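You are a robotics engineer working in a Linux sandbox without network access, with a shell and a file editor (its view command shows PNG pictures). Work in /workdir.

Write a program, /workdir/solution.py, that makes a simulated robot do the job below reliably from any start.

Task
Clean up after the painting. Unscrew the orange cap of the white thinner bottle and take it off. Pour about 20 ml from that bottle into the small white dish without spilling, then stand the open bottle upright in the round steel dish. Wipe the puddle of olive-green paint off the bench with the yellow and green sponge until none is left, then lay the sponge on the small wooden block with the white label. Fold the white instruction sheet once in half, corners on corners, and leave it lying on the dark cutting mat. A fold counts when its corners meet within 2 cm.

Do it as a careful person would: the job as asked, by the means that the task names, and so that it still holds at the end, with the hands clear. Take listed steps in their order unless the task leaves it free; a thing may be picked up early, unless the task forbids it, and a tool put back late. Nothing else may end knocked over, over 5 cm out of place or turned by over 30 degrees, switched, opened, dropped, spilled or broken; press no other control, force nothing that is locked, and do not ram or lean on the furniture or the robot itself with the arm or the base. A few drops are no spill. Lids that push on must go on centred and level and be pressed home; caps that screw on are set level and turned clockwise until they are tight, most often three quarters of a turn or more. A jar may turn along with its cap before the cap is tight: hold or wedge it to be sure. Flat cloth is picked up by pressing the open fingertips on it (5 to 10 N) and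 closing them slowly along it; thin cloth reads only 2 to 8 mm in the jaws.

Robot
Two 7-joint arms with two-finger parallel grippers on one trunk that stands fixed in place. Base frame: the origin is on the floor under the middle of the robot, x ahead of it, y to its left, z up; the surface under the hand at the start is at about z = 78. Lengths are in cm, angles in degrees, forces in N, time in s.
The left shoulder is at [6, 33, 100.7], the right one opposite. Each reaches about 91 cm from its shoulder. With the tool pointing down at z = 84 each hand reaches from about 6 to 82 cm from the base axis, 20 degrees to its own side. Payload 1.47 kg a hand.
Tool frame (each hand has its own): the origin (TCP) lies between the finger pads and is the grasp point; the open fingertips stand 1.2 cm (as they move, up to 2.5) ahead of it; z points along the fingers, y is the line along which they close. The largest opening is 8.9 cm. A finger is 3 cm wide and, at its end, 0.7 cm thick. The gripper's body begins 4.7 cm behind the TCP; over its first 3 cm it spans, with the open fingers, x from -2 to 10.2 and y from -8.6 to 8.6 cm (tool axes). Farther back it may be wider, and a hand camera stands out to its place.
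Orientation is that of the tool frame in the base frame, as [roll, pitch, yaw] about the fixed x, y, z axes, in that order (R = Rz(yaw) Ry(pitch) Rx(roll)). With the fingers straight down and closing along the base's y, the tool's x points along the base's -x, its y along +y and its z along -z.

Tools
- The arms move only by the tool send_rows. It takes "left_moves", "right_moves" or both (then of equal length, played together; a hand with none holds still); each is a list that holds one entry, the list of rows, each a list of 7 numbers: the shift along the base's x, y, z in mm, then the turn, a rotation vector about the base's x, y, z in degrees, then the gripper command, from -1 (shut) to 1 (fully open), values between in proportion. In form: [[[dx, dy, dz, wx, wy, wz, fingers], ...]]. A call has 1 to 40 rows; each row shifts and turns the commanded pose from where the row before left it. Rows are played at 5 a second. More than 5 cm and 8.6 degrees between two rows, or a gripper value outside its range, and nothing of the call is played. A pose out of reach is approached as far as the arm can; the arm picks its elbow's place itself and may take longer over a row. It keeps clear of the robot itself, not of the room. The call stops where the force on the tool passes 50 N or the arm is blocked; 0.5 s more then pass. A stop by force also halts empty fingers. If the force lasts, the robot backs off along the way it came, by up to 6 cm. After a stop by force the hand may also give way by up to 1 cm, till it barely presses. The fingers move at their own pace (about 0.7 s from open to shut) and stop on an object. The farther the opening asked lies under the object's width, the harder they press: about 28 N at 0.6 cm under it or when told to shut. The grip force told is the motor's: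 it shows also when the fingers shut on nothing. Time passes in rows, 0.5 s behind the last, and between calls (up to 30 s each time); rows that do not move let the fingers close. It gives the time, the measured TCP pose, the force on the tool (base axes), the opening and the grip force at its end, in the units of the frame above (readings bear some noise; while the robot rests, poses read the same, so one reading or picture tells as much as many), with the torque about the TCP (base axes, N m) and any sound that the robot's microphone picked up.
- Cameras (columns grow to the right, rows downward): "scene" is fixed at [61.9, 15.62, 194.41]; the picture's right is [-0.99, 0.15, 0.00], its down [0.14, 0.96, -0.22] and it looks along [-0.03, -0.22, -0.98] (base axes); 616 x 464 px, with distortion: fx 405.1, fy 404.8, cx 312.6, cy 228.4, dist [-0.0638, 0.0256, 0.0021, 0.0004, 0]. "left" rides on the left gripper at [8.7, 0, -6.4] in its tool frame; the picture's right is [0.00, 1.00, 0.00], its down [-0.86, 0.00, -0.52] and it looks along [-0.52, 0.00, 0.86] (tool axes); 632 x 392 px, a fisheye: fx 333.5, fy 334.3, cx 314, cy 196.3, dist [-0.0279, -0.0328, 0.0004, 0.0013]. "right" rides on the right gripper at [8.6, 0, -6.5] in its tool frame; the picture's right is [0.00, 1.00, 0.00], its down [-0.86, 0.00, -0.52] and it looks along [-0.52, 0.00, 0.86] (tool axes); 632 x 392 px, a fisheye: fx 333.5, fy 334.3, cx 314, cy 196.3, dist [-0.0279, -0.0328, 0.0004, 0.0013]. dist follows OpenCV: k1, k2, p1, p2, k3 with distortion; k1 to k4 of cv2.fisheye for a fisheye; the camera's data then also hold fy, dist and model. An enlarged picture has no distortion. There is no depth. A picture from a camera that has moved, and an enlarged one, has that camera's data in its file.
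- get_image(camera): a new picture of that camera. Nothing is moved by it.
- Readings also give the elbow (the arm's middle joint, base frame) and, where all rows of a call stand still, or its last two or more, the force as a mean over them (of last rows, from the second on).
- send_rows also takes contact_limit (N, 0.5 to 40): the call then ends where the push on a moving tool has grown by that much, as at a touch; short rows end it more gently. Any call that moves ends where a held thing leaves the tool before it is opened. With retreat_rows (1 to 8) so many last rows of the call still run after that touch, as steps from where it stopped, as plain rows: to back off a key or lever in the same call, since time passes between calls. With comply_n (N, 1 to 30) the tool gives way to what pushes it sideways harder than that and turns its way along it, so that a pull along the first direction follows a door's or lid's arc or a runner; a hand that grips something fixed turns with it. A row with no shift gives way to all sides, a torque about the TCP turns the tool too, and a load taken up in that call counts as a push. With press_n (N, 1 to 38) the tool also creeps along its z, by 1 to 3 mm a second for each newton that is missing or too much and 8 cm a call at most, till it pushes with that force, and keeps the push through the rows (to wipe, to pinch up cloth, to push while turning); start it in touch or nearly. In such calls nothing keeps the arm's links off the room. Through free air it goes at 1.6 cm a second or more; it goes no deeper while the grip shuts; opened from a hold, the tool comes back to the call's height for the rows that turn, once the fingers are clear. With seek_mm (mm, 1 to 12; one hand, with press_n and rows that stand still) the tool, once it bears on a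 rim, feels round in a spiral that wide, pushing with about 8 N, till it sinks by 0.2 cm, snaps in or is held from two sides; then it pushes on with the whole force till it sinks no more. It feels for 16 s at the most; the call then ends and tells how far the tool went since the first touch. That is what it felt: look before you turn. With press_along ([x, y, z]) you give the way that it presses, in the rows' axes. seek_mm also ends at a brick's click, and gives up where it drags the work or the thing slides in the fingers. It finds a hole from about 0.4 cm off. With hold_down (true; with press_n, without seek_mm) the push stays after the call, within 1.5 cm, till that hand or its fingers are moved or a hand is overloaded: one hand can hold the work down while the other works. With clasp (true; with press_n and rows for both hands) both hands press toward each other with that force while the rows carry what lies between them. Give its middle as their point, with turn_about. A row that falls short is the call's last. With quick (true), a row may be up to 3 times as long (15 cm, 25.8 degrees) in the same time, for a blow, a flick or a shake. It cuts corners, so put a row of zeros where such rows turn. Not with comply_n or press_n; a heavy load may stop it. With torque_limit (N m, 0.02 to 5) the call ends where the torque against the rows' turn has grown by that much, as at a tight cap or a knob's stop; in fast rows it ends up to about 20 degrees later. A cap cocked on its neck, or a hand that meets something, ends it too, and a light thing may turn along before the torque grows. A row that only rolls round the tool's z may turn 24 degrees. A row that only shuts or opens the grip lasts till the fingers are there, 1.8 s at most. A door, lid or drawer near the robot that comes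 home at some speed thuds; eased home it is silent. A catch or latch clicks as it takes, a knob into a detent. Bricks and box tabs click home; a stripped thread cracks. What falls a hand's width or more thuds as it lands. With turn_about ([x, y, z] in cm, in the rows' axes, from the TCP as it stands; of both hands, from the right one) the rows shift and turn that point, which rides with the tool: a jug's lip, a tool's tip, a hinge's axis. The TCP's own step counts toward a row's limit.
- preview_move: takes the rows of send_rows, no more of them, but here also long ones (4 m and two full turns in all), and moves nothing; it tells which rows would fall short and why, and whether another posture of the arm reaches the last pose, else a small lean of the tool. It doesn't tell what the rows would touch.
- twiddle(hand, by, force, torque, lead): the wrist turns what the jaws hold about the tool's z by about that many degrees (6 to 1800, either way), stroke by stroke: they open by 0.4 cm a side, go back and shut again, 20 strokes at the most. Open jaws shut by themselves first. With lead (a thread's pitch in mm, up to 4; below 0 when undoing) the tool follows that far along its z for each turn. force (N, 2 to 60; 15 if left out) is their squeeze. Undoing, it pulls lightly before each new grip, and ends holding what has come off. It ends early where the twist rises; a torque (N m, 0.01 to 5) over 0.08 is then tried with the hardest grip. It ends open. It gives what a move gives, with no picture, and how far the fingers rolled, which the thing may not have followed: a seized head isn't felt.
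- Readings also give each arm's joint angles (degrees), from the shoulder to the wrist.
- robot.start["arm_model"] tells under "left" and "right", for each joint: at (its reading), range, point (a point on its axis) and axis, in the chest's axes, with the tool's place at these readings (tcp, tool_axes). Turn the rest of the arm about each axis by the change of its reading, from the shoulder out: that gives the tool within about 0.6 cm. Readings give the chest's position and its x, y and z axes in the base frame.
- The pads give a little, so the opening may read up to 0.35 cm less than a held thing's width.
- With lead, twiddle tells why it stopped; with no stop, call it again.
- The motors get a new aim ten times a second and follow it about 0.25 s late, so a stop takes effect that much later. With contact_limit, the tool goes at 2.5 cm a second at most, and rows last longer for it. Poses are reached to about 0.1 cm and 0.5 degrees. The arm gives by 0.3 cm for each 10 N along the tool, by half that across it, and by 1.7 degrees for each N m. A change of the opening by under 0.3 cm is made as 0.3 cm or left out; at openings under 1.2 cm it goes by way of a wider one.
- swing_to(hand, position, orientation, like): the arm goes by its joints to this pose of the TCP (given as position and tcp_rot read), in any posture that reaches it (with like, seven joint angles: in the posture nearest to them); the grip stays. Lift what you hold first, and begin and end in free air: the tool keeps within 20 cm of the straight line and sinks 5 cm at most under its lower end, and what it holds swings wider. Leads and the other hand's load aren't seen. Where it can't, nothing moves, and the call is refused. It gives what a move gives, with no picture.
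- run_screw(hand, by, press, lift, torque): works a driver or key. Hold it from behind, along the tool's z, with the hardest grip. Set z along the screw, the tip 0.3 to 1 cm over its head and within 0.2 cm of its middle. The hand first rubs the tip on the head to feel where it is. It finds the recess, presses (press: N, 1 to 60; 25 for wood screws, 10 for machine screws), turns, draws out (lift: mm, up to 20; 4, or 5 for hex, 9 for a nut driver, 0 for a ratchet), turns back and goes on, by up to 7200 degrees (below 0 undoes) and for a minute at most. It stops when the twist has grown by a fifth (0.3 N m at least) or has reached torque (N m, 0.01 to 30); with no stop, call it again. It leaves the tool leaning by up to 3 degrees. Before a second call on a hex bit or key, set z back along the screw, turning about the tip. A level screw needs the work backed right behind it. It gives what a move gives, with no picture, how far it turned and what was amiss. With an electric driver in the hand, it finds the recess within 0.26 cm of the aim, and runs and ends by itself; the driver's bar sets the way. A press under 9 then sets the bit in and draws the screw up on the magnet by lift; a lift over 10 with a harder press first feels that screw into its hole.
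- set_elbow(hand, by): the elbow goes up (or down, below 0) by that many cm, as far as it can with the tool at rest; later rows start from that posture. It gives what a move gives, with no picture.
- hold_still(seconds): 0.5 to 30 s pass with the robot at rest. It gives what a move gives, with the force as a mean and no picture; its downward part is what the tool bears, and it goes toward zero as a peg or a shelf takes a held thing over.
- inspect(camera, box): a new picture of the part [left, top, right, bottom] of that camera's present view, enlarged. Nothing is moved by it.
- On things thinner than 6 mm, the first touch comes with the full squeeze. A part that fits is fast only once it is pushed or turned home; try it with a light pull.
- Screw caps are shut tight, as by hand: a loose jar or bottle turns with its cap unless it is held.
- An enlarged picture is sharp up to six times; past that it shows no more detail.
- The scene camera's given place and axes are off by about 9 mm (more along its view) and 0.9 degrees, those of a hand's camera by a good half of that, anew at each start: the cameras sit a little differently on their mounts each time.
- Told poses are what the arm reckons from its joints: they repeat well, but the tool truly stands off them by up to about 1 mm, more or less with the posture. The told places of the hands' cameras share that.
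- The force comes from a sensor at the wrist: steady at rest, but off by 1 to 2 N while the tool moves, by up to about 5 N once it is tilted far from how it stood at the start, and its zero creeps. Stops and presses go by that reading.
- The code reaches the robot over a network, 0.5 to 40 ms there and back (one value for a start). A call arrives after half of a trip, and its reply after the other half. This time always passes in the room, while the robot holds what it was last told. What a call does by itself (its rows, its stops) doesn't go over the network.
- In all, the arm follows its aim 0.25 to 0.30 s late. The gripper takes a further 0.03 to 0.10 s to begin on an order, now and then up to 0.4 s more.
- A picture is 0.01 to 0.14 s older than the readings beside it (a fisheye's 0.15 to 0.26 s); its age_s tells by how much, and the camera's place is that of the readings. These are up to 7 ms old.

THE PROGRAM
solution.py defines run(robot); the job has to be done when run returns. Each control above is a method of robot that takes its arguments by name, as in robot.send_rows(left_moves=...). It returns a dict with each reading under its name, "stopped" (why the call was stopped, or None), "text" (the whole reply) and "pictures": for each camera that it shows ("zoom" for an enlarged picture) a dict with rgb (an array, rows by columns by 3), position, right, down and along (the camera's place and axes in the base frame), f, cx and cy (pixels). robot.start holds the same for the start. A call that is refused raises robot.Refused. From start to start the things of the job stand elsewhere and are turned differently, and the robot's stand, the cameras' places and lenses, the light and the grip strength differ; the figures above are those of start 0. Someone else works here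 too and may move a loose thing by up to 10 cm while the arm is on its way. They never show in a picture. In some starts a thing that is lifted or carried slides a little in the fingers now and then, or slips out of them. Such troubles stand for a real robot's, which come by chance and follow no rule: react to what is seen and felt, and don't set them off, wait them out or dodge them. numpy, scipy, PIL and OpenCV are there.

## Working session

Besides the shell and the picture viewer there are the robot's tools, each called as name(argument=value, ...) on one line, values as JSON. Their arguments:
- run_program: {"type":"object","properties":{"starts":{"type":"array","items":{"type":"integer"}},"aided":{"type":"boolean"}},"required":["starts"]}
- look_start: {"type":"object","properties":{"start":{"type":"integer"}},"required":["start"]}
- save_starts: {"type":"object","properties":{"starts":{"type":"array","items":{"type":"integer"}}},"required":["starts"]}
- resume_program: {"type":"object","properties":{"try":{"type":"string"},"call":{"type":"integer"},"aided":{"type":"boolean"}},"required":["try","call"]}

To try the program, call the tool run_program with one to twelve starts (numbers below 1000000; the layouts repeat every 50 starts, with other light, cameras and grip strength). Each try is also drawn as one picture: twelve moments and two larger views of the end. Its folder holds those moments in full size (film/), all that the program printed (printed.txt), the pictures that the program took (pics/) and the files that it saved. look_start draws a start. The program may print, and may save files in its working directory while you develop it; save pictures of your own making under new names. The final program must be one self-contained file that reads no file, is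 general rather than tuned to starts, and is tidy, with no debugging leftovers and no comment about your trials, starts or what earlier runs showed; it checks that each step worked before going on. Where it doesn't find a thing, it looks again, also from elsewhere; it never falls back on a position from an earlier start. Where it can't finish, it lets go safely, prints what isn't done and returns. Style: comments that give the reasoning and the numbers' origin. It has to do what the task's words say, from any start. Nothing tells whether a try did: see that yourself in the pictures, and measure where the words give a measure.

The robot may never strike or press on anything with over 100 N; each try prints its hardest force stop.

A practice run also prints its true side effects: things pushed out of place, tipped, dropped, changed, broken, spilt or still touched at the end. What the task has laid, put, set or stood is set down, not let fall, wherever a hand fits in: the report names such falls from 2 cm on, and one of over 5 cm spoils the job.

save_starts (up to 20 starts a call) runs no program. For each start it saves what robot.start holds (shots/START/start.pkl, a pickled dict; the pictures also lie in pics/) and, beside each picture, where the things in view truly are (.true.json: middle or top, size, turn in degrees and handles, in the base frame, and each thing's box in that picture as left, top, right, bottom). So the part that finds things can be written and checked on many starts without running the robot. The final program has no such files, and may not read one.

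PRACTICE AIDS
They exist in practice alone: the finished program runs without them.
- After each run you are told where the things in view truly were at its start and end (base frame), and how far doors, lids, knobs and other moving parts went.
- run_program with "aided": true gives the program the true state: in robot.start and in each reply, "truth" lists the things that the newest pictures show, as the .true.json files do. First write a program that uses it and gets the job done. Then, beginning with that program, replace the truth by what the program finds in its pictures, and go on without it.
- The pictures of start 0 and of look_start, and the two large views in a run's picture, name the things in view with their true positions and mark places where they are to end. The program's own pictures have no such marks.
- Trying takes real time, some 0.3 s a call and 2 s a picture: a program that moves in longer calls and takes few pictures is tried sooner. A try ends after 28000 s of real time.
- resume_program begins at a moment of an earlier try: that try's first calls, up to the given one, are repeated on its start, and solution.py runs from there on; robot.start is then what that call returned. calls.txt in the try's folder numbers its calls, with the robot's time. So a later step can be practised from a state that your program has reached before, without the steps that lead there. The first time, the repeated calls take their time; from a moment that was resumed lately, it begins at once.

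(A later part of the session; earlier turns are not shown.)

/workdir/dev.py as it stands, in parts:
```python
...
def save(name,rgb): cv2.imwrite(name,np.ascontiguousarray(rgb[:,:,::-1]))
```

View /workdir/tmp/m1.png

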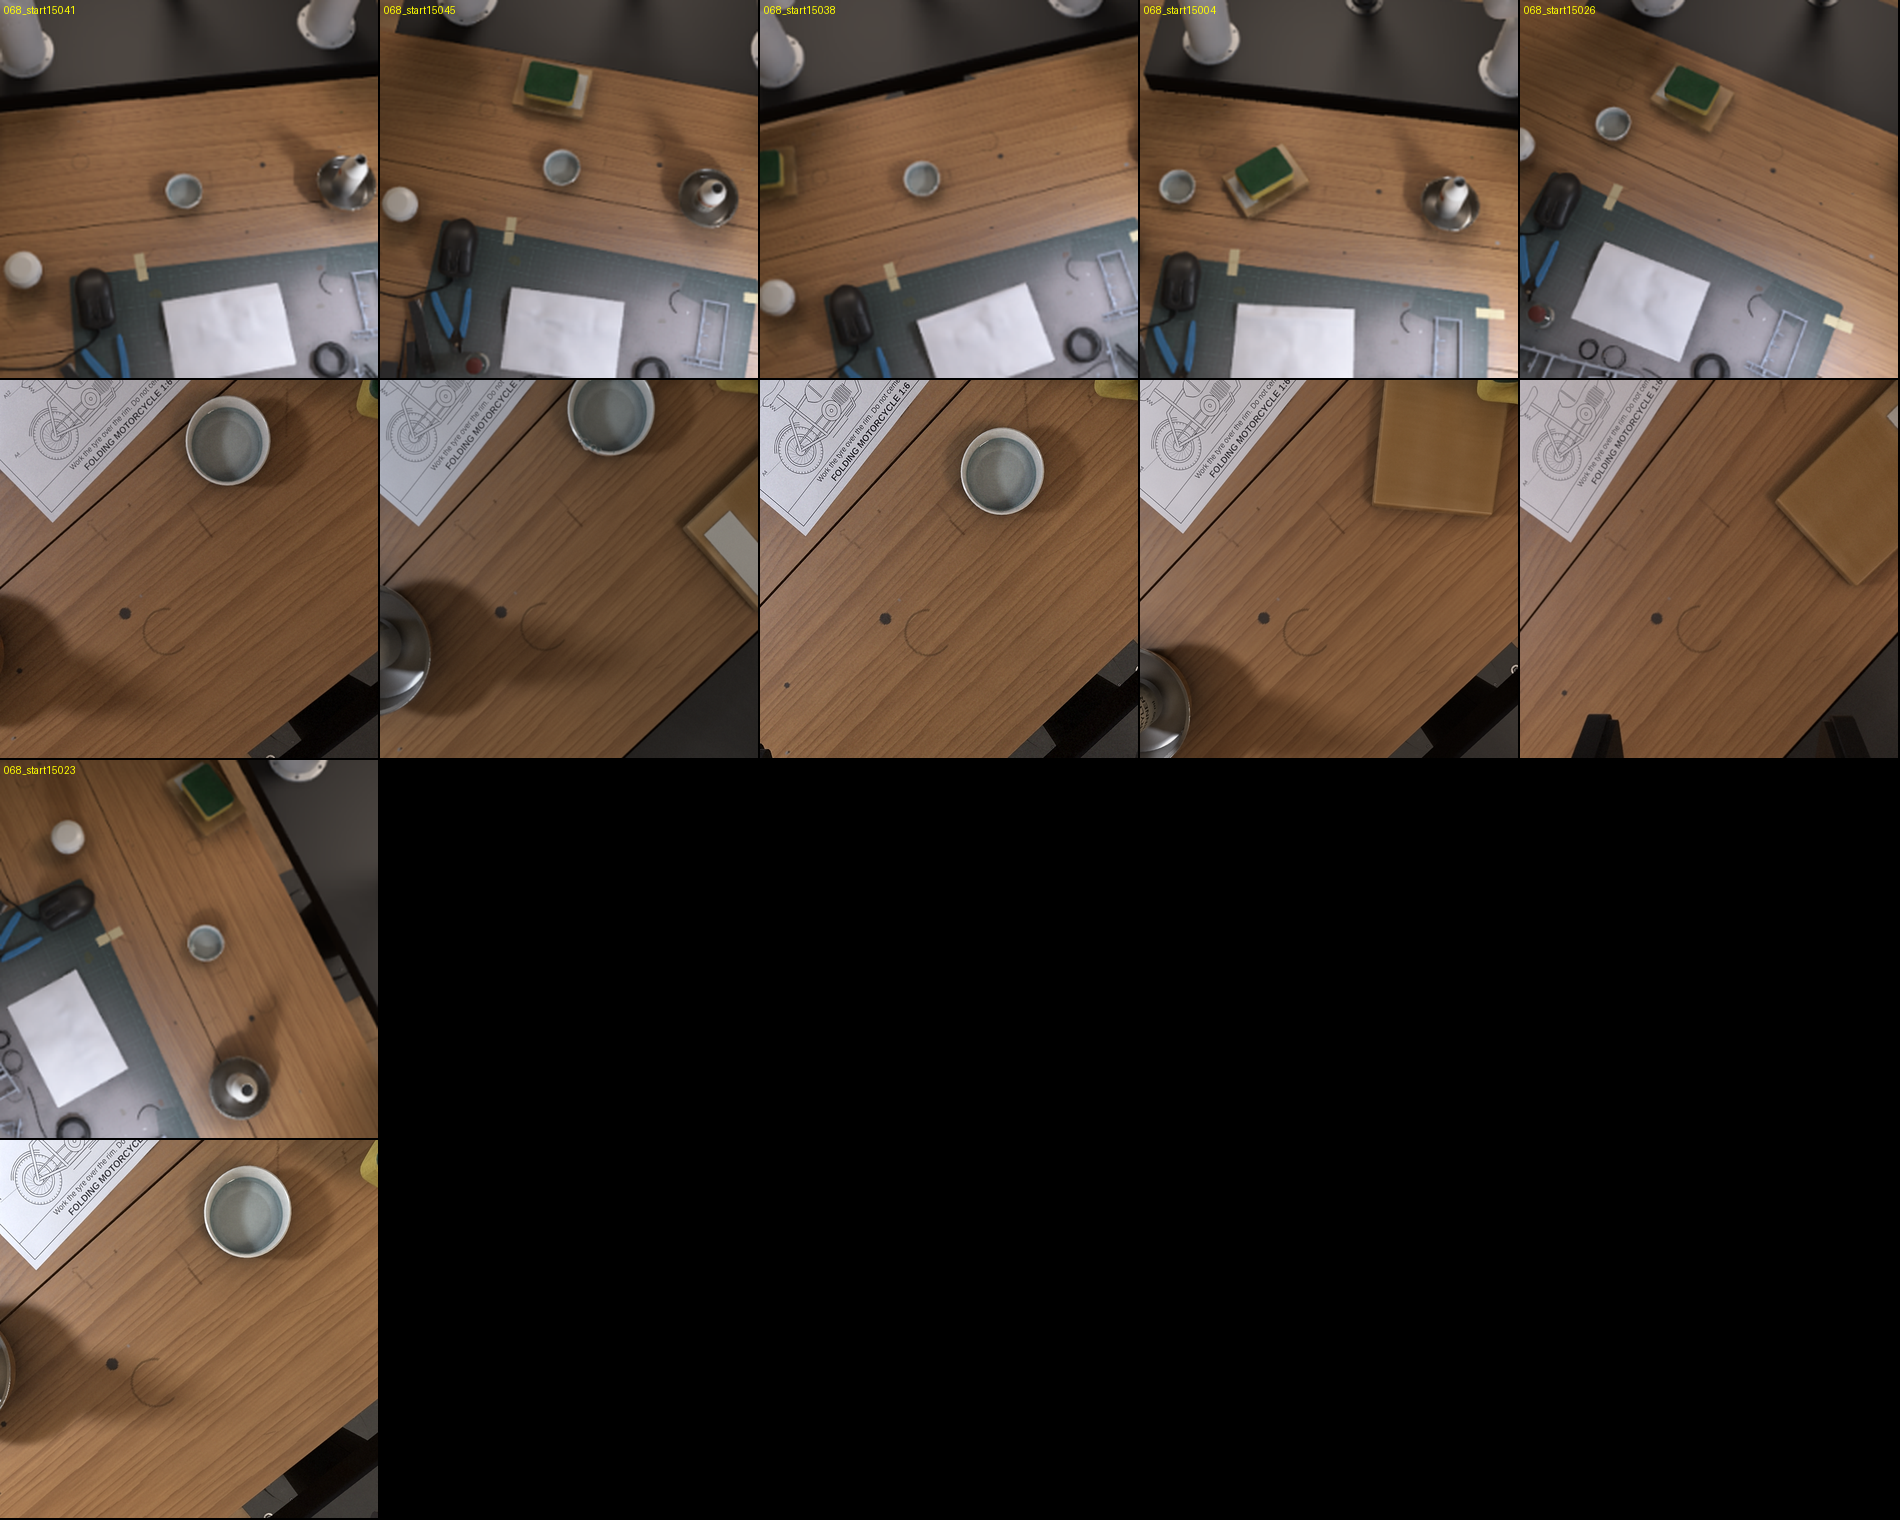

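View /workdir/tmp/m2.png

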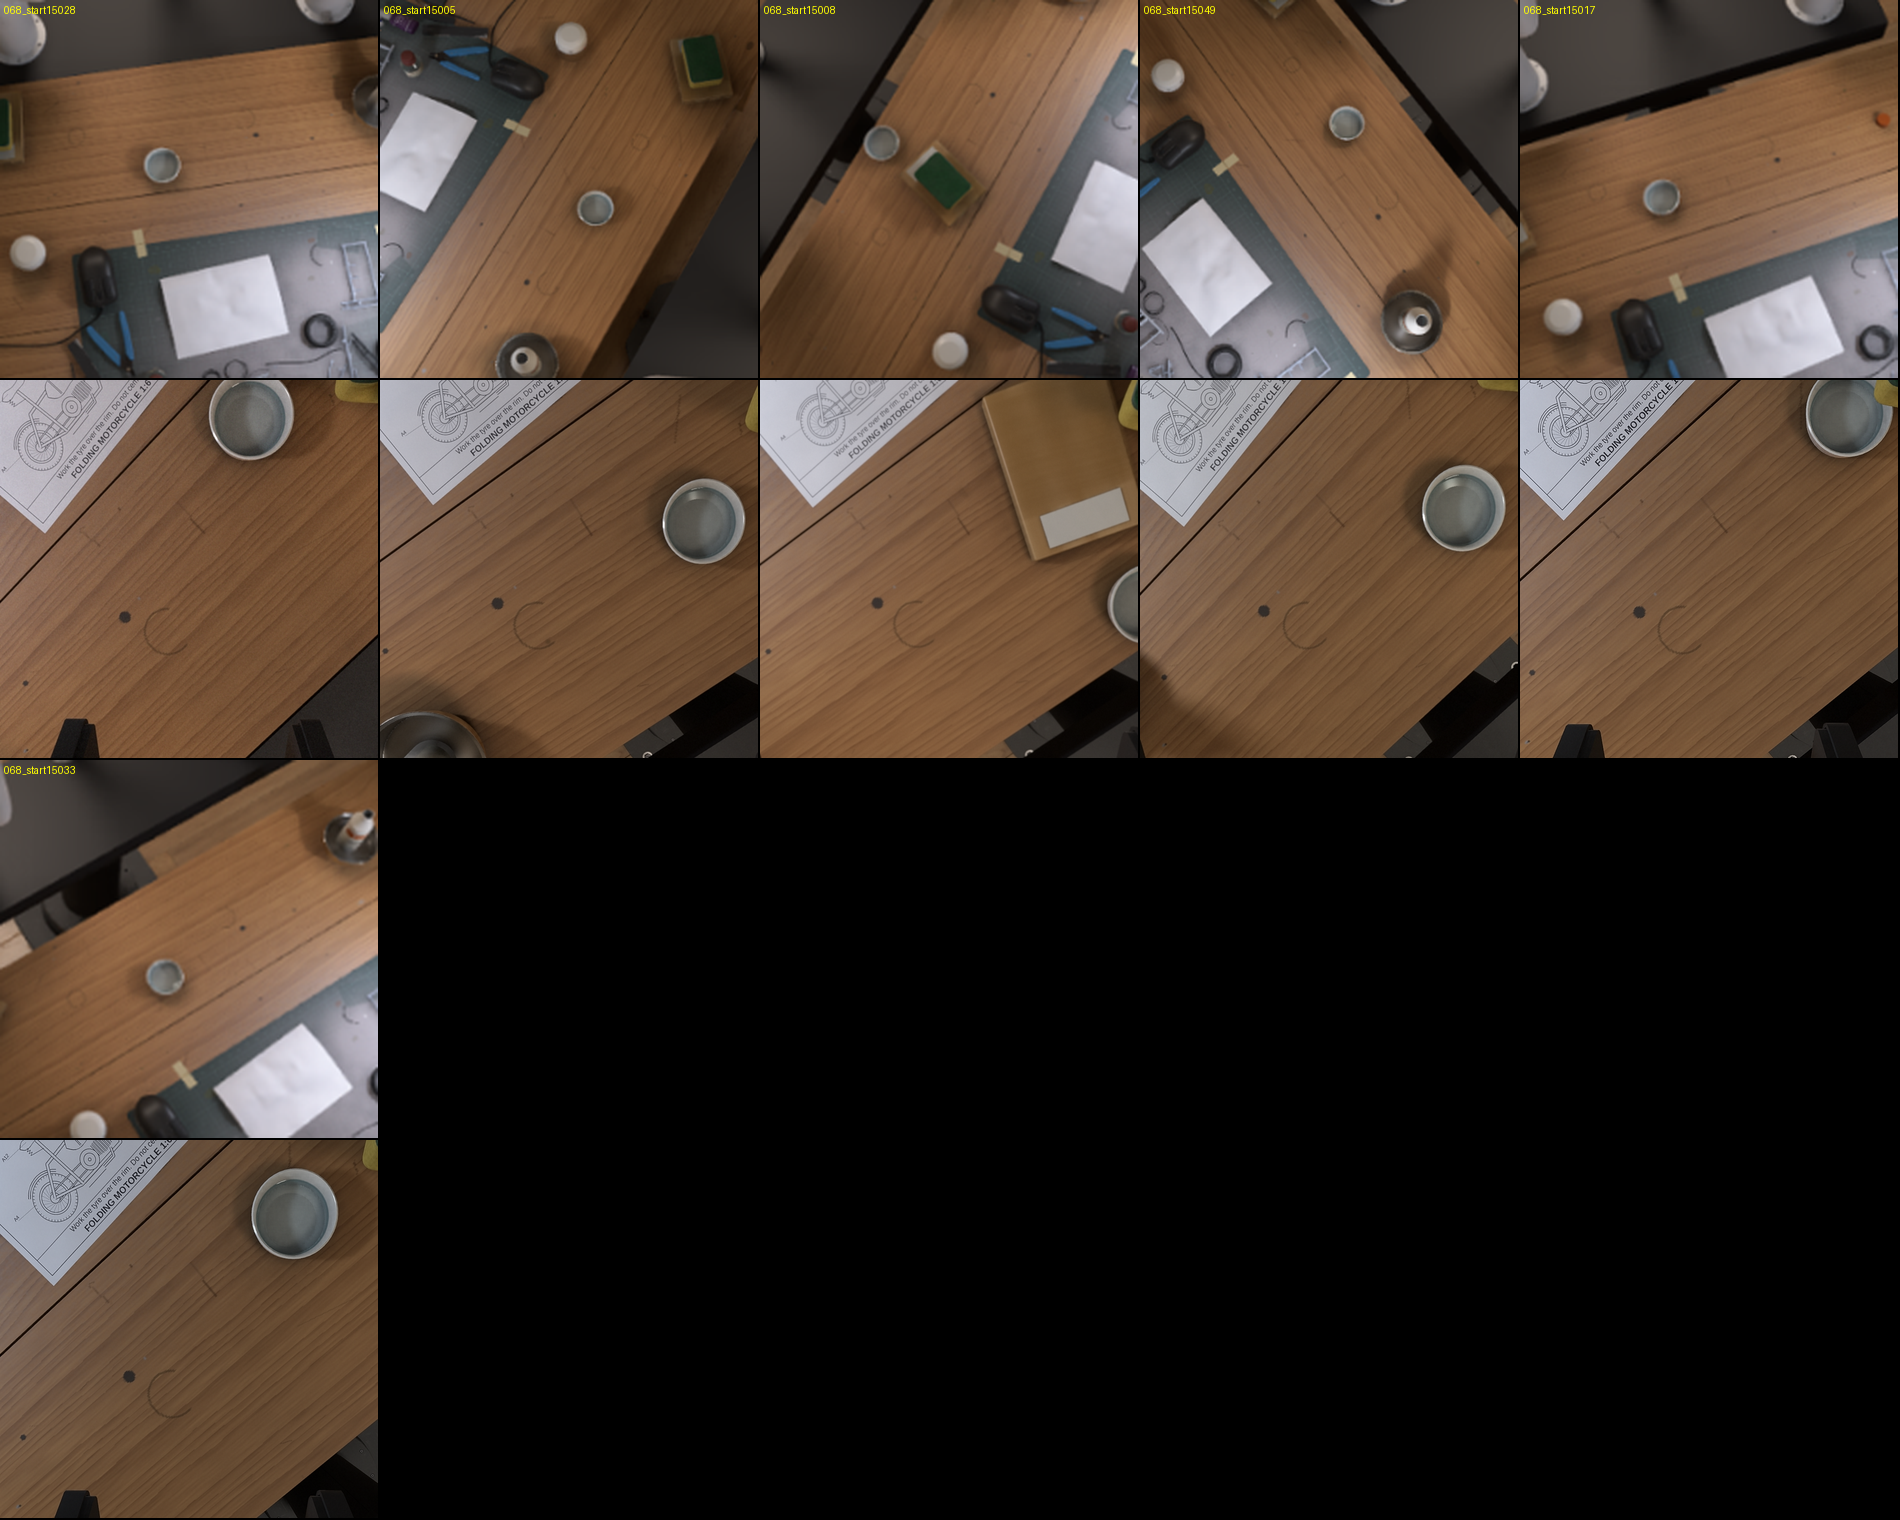

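```bash
cd /workdir && python - <<'E'
import glob
from PIL import Image, ImageDraw
d='runs/068_start15045'
zs=sorted(glob.glob(d+'/pics/*.png')); print([z.split('/')[-1] for z in zs])
d='runs/068_start15026'
zs=sorted(glob.glob(d+'/pics/*.png')); print([z.split('/')[-1] for z in zs])
E
cat runs/068_start15026/printed.txt | tail -5; head -3 runs/068_start15026/calls.txt; wc -l runs/068_start15026/calls.txt
```

```text
['000_left.png', '000_right.png', '000_scene.png', '002_left.png', '004_right.png', '007_left.png', '009_left.png', '014_right.png', '017_right.png', '024_right.png', '042_left.png', '073_zoom.png', '077_right.png', '081_zoom.png', '083_zoom.png', '085_zoom.png', '087_zoom.png', '089_zoom.png', '092_zoom.png', '094_zoom.png', '096_zoom.png', '098_zoom.png', '100_zoom.png', '103_zoom.png', '105_zoom.png', '107_zoom.png', '109_zoom.png', '111_zoom.png', '113_zoom.png', '116_zoom.png', '118_zoom.png', '120_zoom.png', '122_zoom.png', '124_zoom.png', '127_zoom.png', '129_zoom.png', '131_zoom.png', '133_zoom.png', '138_zoom.png', '149_left.png', '155_zoom.png', '161_left.png', '163_left.png', '165_left.png', '169_right.png', '171_right.png', '173_right.png', '179_left.png', '195_right.png', '204_zoom.png', '225_zoom.png', '238_zoom.png', '248_zoom.png', '253_right.png', '260_right.png', '265_left.png', '267_left.png', '269_left.png', '272_right.png', '274_right.png', '276_right.png', '281_left.png', '289_right.png', '298_left.png', '306_right.png', '315_left.png', '323_right.png', '329_left.png', '337_right.png', '343_left.png', '347_right.png', '349_right.png', '351_right.png', '353_right.png', '355_right.png', '400_left.png', '419_left.png']
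['000_left.png', '000_right.png', '000_scene.png', '002_left.png', '006_right.png', '008_left.png', '011_left.png', '015_right.png', '018_right.png', '024_right.png', '043_left.png', '073_zoom.png', '077_right.png', '081_zoom.png', '083_zoom.png', '085_zoom.png', '087_zoom.png', '089_zoom.png', '092_zoom.png', '094_zoom.png', '096_zoom.png', '098_zoom.png', '100_zoom.png', '102_zoom.png', '105_zoom.png', '107_zoom.png', '109_zoom.png', '111_zoom.png', '113_zoom.png', '116_zoom.png', '118_zoom.png', '120_zoom.png', '122_zoom.png', '127_zoom.png', '138_left.png', '144_zoom.png', '151_left.png', '153_left.png', '155_left.png', '159_right.png', '161_right.png', '163_right.png', '168_right.png', '177_zoom.png', '203_zoom.png', '217_zoom.png', '222_right.png', '228_right.png', '234_left.png', '236_left.png', '238_left.png', '241_right.png', '243_right.png', '245_right.png', '250_left.png', '259_right.png', '264_left.png', '272_right.png', '279_left.png', '282_right.png', '284_right.png', '286_right.png', '288_right.png', '290_right.png', '336_left.png', '355_left.png']
By its level, the white dish holds 19.4 ml.
The job is done.
1 2.2 s send_rows
2 2.6 s get_image
3 11.2 s send_rows
315 runs/068_start15026/calls.txt
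```

View /workdir/runs/068_start15026/film.png

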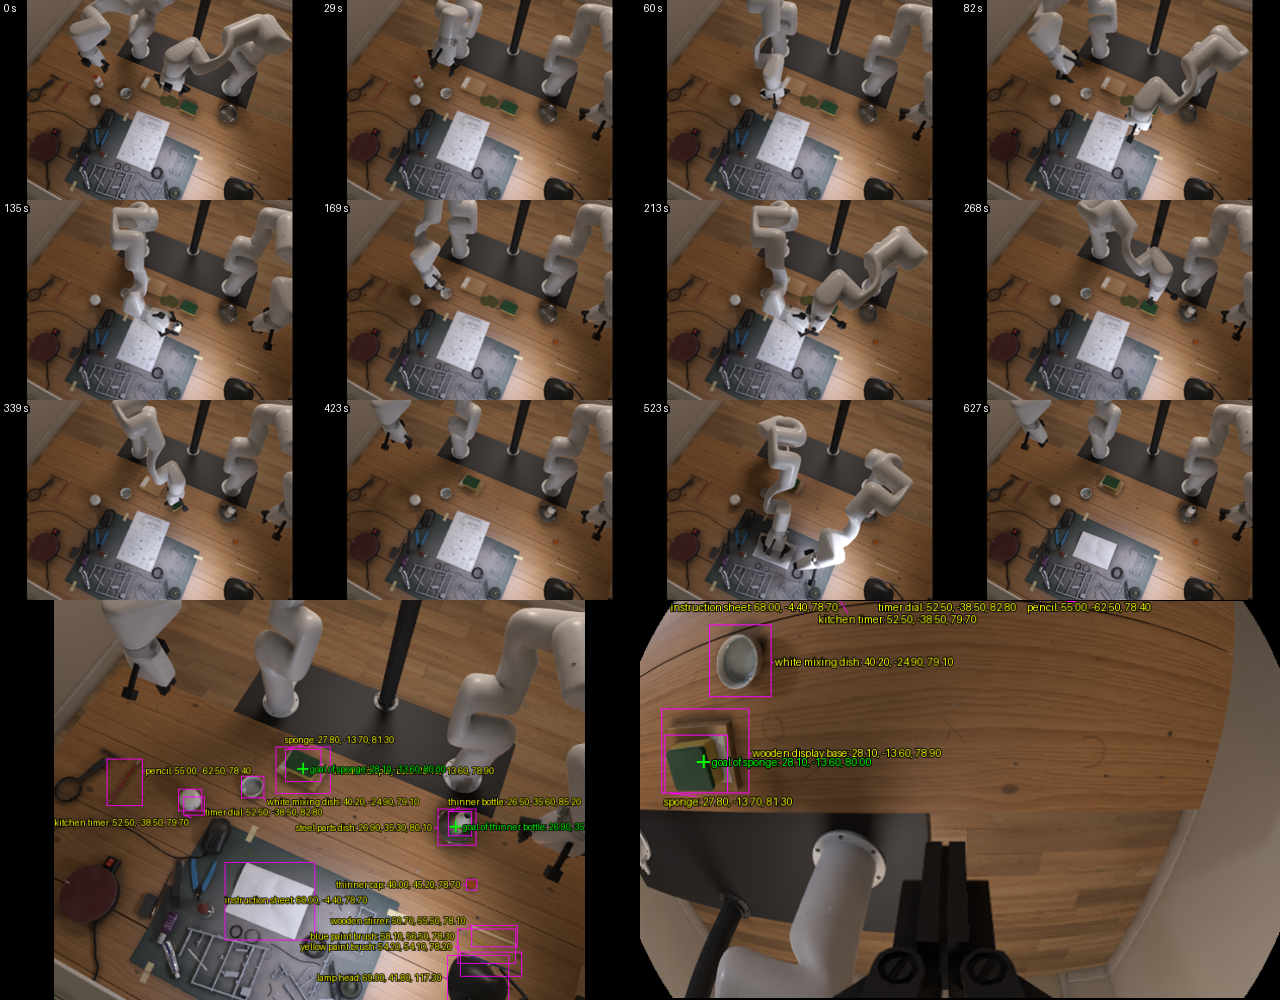

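```bash
cd /workdir && python - <<'E'
from PIL import Image, ImageDraw
fs=['068_start15026/pics/177_zoom.png','068_start15026/pics/203_zoom.png','068_start15026/pics/217_zoom.png','068_start15026/pics/222_right.png',
'068_start15045/pics/133_zoom.png','068_start15045/pics/138_zoom.png','068_start15045/pics/204_zoom.png','068_start15045/pics/248_zoom.png']
W=Image.new('RGB',(4*480,2*480))
for i,f in enumerate(fs):
    im=Image.open('runs/'+f).convert('RGB'); im.thumbnail((478,478)); ImageDraw.Draw(im).text((4,4),f,fill='yellow'); W.paste(im,(480*(i%4),480*(i//4)))
W.save('tmp/m.png')
E
```

```text
(no output)
```

View /workdir/tmp/m.png

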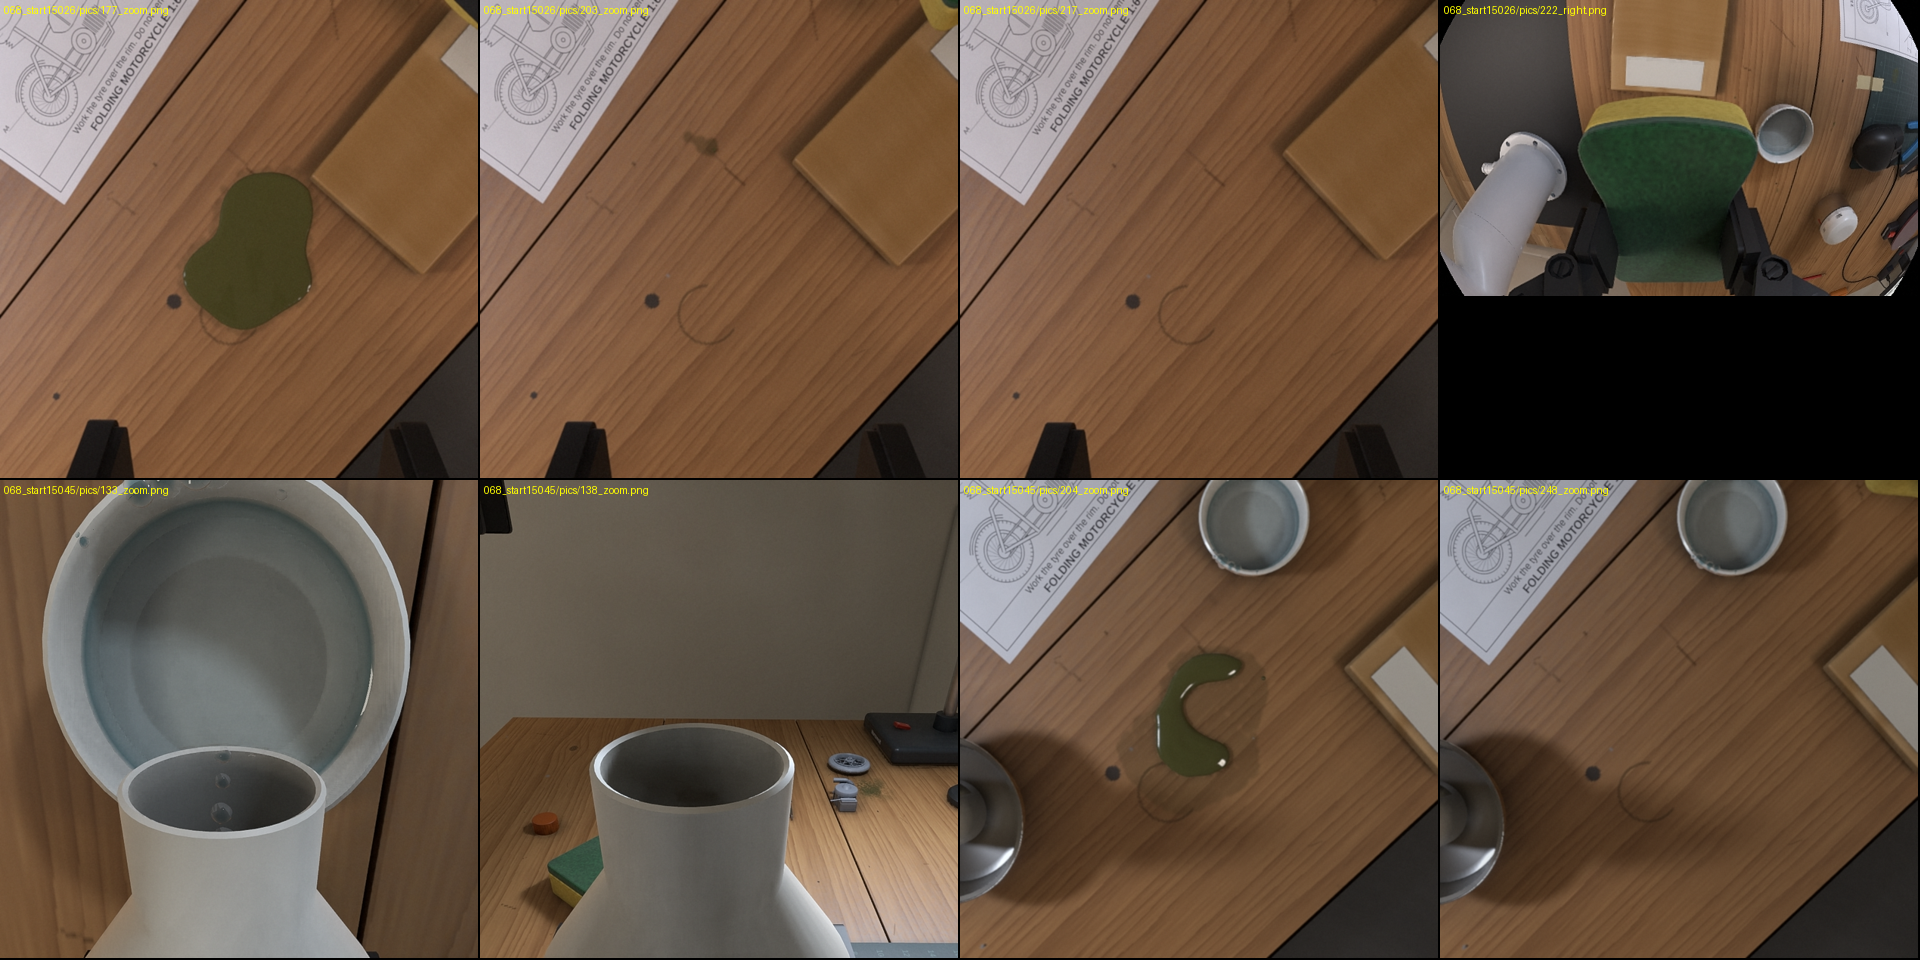

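```bash
cd /workdir && python - <<'E'
from PIL import Image, ImageDraw
import glob
fs=[f for f in sorted(glob.glob('runs/068_start15045/pics/*_zoom.png')) if 80<int(f.split('/')[-1][:3])<134]
W=Image.new('RGB',(6*320,4*320))
for i,f in enumerate(fs[:24]):
    im=Image.open(f).convert('RGB'); im.thumbnail((318,318)); ImageDraw.Draw(im).text((4,4),f.split('/')[-1],fill='yellow'); W.paste(im,(320*(i%6),320*(i//6)))
W.save('tmp/m.png'); print(len(fs))
E
cat src/g_liquid.py; grep -n "def " src/h_job.py
```

```text
25
from f_room import *


# ------------------------------------------------- the bottle's mouth and the dish

MOUTH, NECK = 0.97, 1.075  # the neck's inner and outer radius, measured on enlarged pictures


def find_mouth(view, pos, rot):
    """Fits the open mouth, dark inside its white ring. `pos` is where it is expected, and the x
    of `rot` the bottle's axis; it may have slid and tipped in the plane of x and z, as between
    jaws. Returns its middle and axes, or None if it isn't there."""
    light = cv2.GaussianBlur(view.logs[..., 2], (0, 0), 1.0)
    ring = circle(1, 0)[:, [2, 0, 1]]
    flanks = np.array([[-depth, side, 0] for depth in np.arange(0.3, 1.4, 0.15) for side in (-1, 1)])

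    def placed(change):
        return pos + rot @ change[:3], rot @ matrix(Y * change[3])

    def steps(middles, axes, gap):
        """The steps in light at the mouth's edge and at the neck's flanks. A shadow inside
        the neck can pass for the edge, but the flanks don't go with it."""
        def brightness(points):
            return view.sample(light, np.atleast_2d(middles)[:, None] + points @ axes.T)
        edge = brightness(ring * (MOUTH + gap)) - brightness(ring * (MOUTH - 2 * gap))
        sides = brightness(flanks * [1, NECK - 1.5 * gap, 1]) - brightness(flanks * [1, NECK + 1.5 * gap, 1])
        return np.array([np.clip(edge, -0.2, 0.3).mean(1), 0.7 * np.clip(np.abs(sides), 0, 0.3).mean(1)])

    def refine(start):
        return minimize(lambda change: -sum(steps(*placed(change), gap).sum() for gap in (0.02, 0.045)), start,
                        method="Nelder-Mead", options={"xatol": 0.01, "fatol": 1, "initial_simplex": np.vstack(
                            [start, start + np.diag([0.1, 0.05, 0.05, 2])])})

    shifts = np.mgrid[-1.6:1.61:0.16, -0.2:0.21:0.1, -1.2:1.21:0.06].reshape(3, -1).T
    tips = np.arange(-15, 16, 5)
    scores = np.array([steps(pos + shifts @ rot.T, rot @ matrix(Y * tip), 0.05).sum(0) for tip in tips])
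    tip, shift = np.unravel_index(np.argmax(scores), scores.shape)
    near, far = refine(np.zeros(4)), refine(np.r_[shifts[shift], tips[tip]])
    # The bottle mostly stays put, so a slide has to fit better by a margin.
    found = placed(far.x if -far.fun > -1.05 * near.fun else near.x)
    print('  mouth', near.x, round(-near.fun, 2), far.x, round(-far.fun, 2), steps(*found, 0.045)[:, 0].round(2))  #DEV
    return found if steps(*found, 0.045)[0, 0] > 0.17 else None  # a clear edge gives the full 0.3


# The dish's inside, measured likewise: depths under the rim and the radii there. It holds 51 ml.
WALL_DEPTH, WALL_RADIUS = [0.0, 1.66, 1.89], [3.24, 2.75, 2.1]


def volume_at(depth):
    """The ml in the dish when the surface lies that deep under the rim."""
    depths = np.linspace(min(depth, WALL_DEPTH[-1]), WALL_DEPTH[-1], 60)
    return float(np.mean(np.pi * np.interp(depths, WALL_DEPTH, WALL_RADIUS) ** 2) * (depths[-1] - depths[0]))


def find_rim(view, pose):
    """The middle of the dish's rim. Its size in the picture gives its distance, so that the
    thinner's depth is measured against the rim itself."""
    warmth = view.tints[1]  # it rises from the white rim to the wood outside
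    rays, radii = circle(1, 0), np.linspace(3.0, 3.75, 76)
    middle = at(pose, DISH.top)
    points = middle + rays[:, None] * radii[:, None]
    rise = np.diff(cv2.blur(view.sample(warmth, points), (3, 1)), axis=1)
    inside = view.sample(view.usable, points).min(1) > 0.99
    sharp = inside & (rise.max(1) > 0.035)
    if sharp.sum() < 12:
        return None
    edge = (points[np.arange(len(rays)), rise.argmax(1)] + rays * 0.005)[sharp]
    x, y, radius = least_squares(lambda c: np.hypot(edge[:, 0] - c[0], edge[:, 1] - c[1]) - c[2],
                                 [*middle[:2], DISH.radius], loss="cauchy", f_scale=0.02).x
    return view.position + (np.array([x, y, DISH.top]) - view.position) * DISH.radius / radius


DEPTHS = np.arange(0.12, 2.2, 0.01)  # past the floor's depth they run in across the floor


def wall_tint(view, rim, away):
    """Green over red down the dish's wall, for a fan of directions that the bottle doesn't hide."""
    radii = np.interp(DEPTHS, [*WALL_DEPTH, 2.2], [*WALL_RADIUS, 1.2])
    rays = np.array([heading(away + turn) for turn in range(-110, 111, 4)])
    points = rim + rays[:, None] * radii[:, None] - Z * np.minimum(DEPTHS, WALL_DEPTH[-1])[:, None]
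    return np.ma.array(view.sample(-view.logs[..., 0], points), mask=view.sample(view.usable, points) < 0.99)


def poured(tint, empty):
    """The ml in the dish. The thinner is nearly clear, but tints what lies under it by 0.02 to
    0.15 against the empty dish; its edge is where a quarter of the strongest tint sets in."""
    change = np.ma.median(tint - empty, axis=0).filled(0)
    change = ndimage.median_filter(change - np.median(change[DEPTHS < 0.35]), 7)
    if change.max() < 0.018:
        return 0.0
    dry = np.flatnonzero(change[:np.argmax(change)] < max(change.max() / 4, 0.009))
    return volume_at(DEPTHS[dry[-1]]) if len(dry) else 0.0
20:def plan_wipe(paint, rooms, end):
46:    def __init__(self, robot):
55:    def other(self, hand):
60:    def survey(self):
84:    def look_around(self):
95:    def place_of(self, shape):
101:    def spot(self, hand, shape):
121:    def roomiest(self, hand, pos, cameras, opening, without):
124:        def merit(camera):
130:    def take(self, hand, shape, z, opening, squeeze, width, cameras):
157:    def set_down(self, hand, spot, z, slack, opening):
171:    def carry(self, hand, spot, rot, underside, shape):
181:    def put_on_bench(self, hand, shape, z, opening, room, cameras, cost):
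194:    def between_hands(self, shape):
196:        def cost(points):
202:    def despite_slips(self, step, shape):
213:    def sideways(self, point):
220:    def unload(self, hand):
230:    def clear(self, hand):
240:    def clear_hands(self):
250:    def bring_bottle(self):
258:    def bottle_has_fallen(self):
266:    def lift_standing(self):
288:    def lift_fallen(self):
305:    def uncap(self):
323:    def lift_cap(self):
340:    def put_cap_aside(self):
342:        def cost(points):
350:    def free_left_hand(self):
358:    def see_mouth(self, view=None):
371:    def follow_mouth(self, view=None):
376:    def holding(self, mouth, way, tilt):
382:    def pouring(self, tilt, lift=0.0, aside=0.0):
394:    def go_to_dish(self):
409:    def pour(self):
433:    def let_run(self, tilt, empty, enough):
446:    def tilt_to(self, tilt, wait=0.0):
466:    def hand_over(self):
488:    def stand_bottle(self):
511:    def slide_dish(self, goal):
516:        def cameras(pose):
540:    def take_sponge(self):
542:        def take(hand):
558:    def paint_left(self, middle):
579:    def wiping_room(self, grid, camera):
589:    def wipe(self):
626:    def rub(self, spot, allowed, rot, radius, dabs):
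630:        def near(offset, z):
647:    def lay_sponge(self):
```

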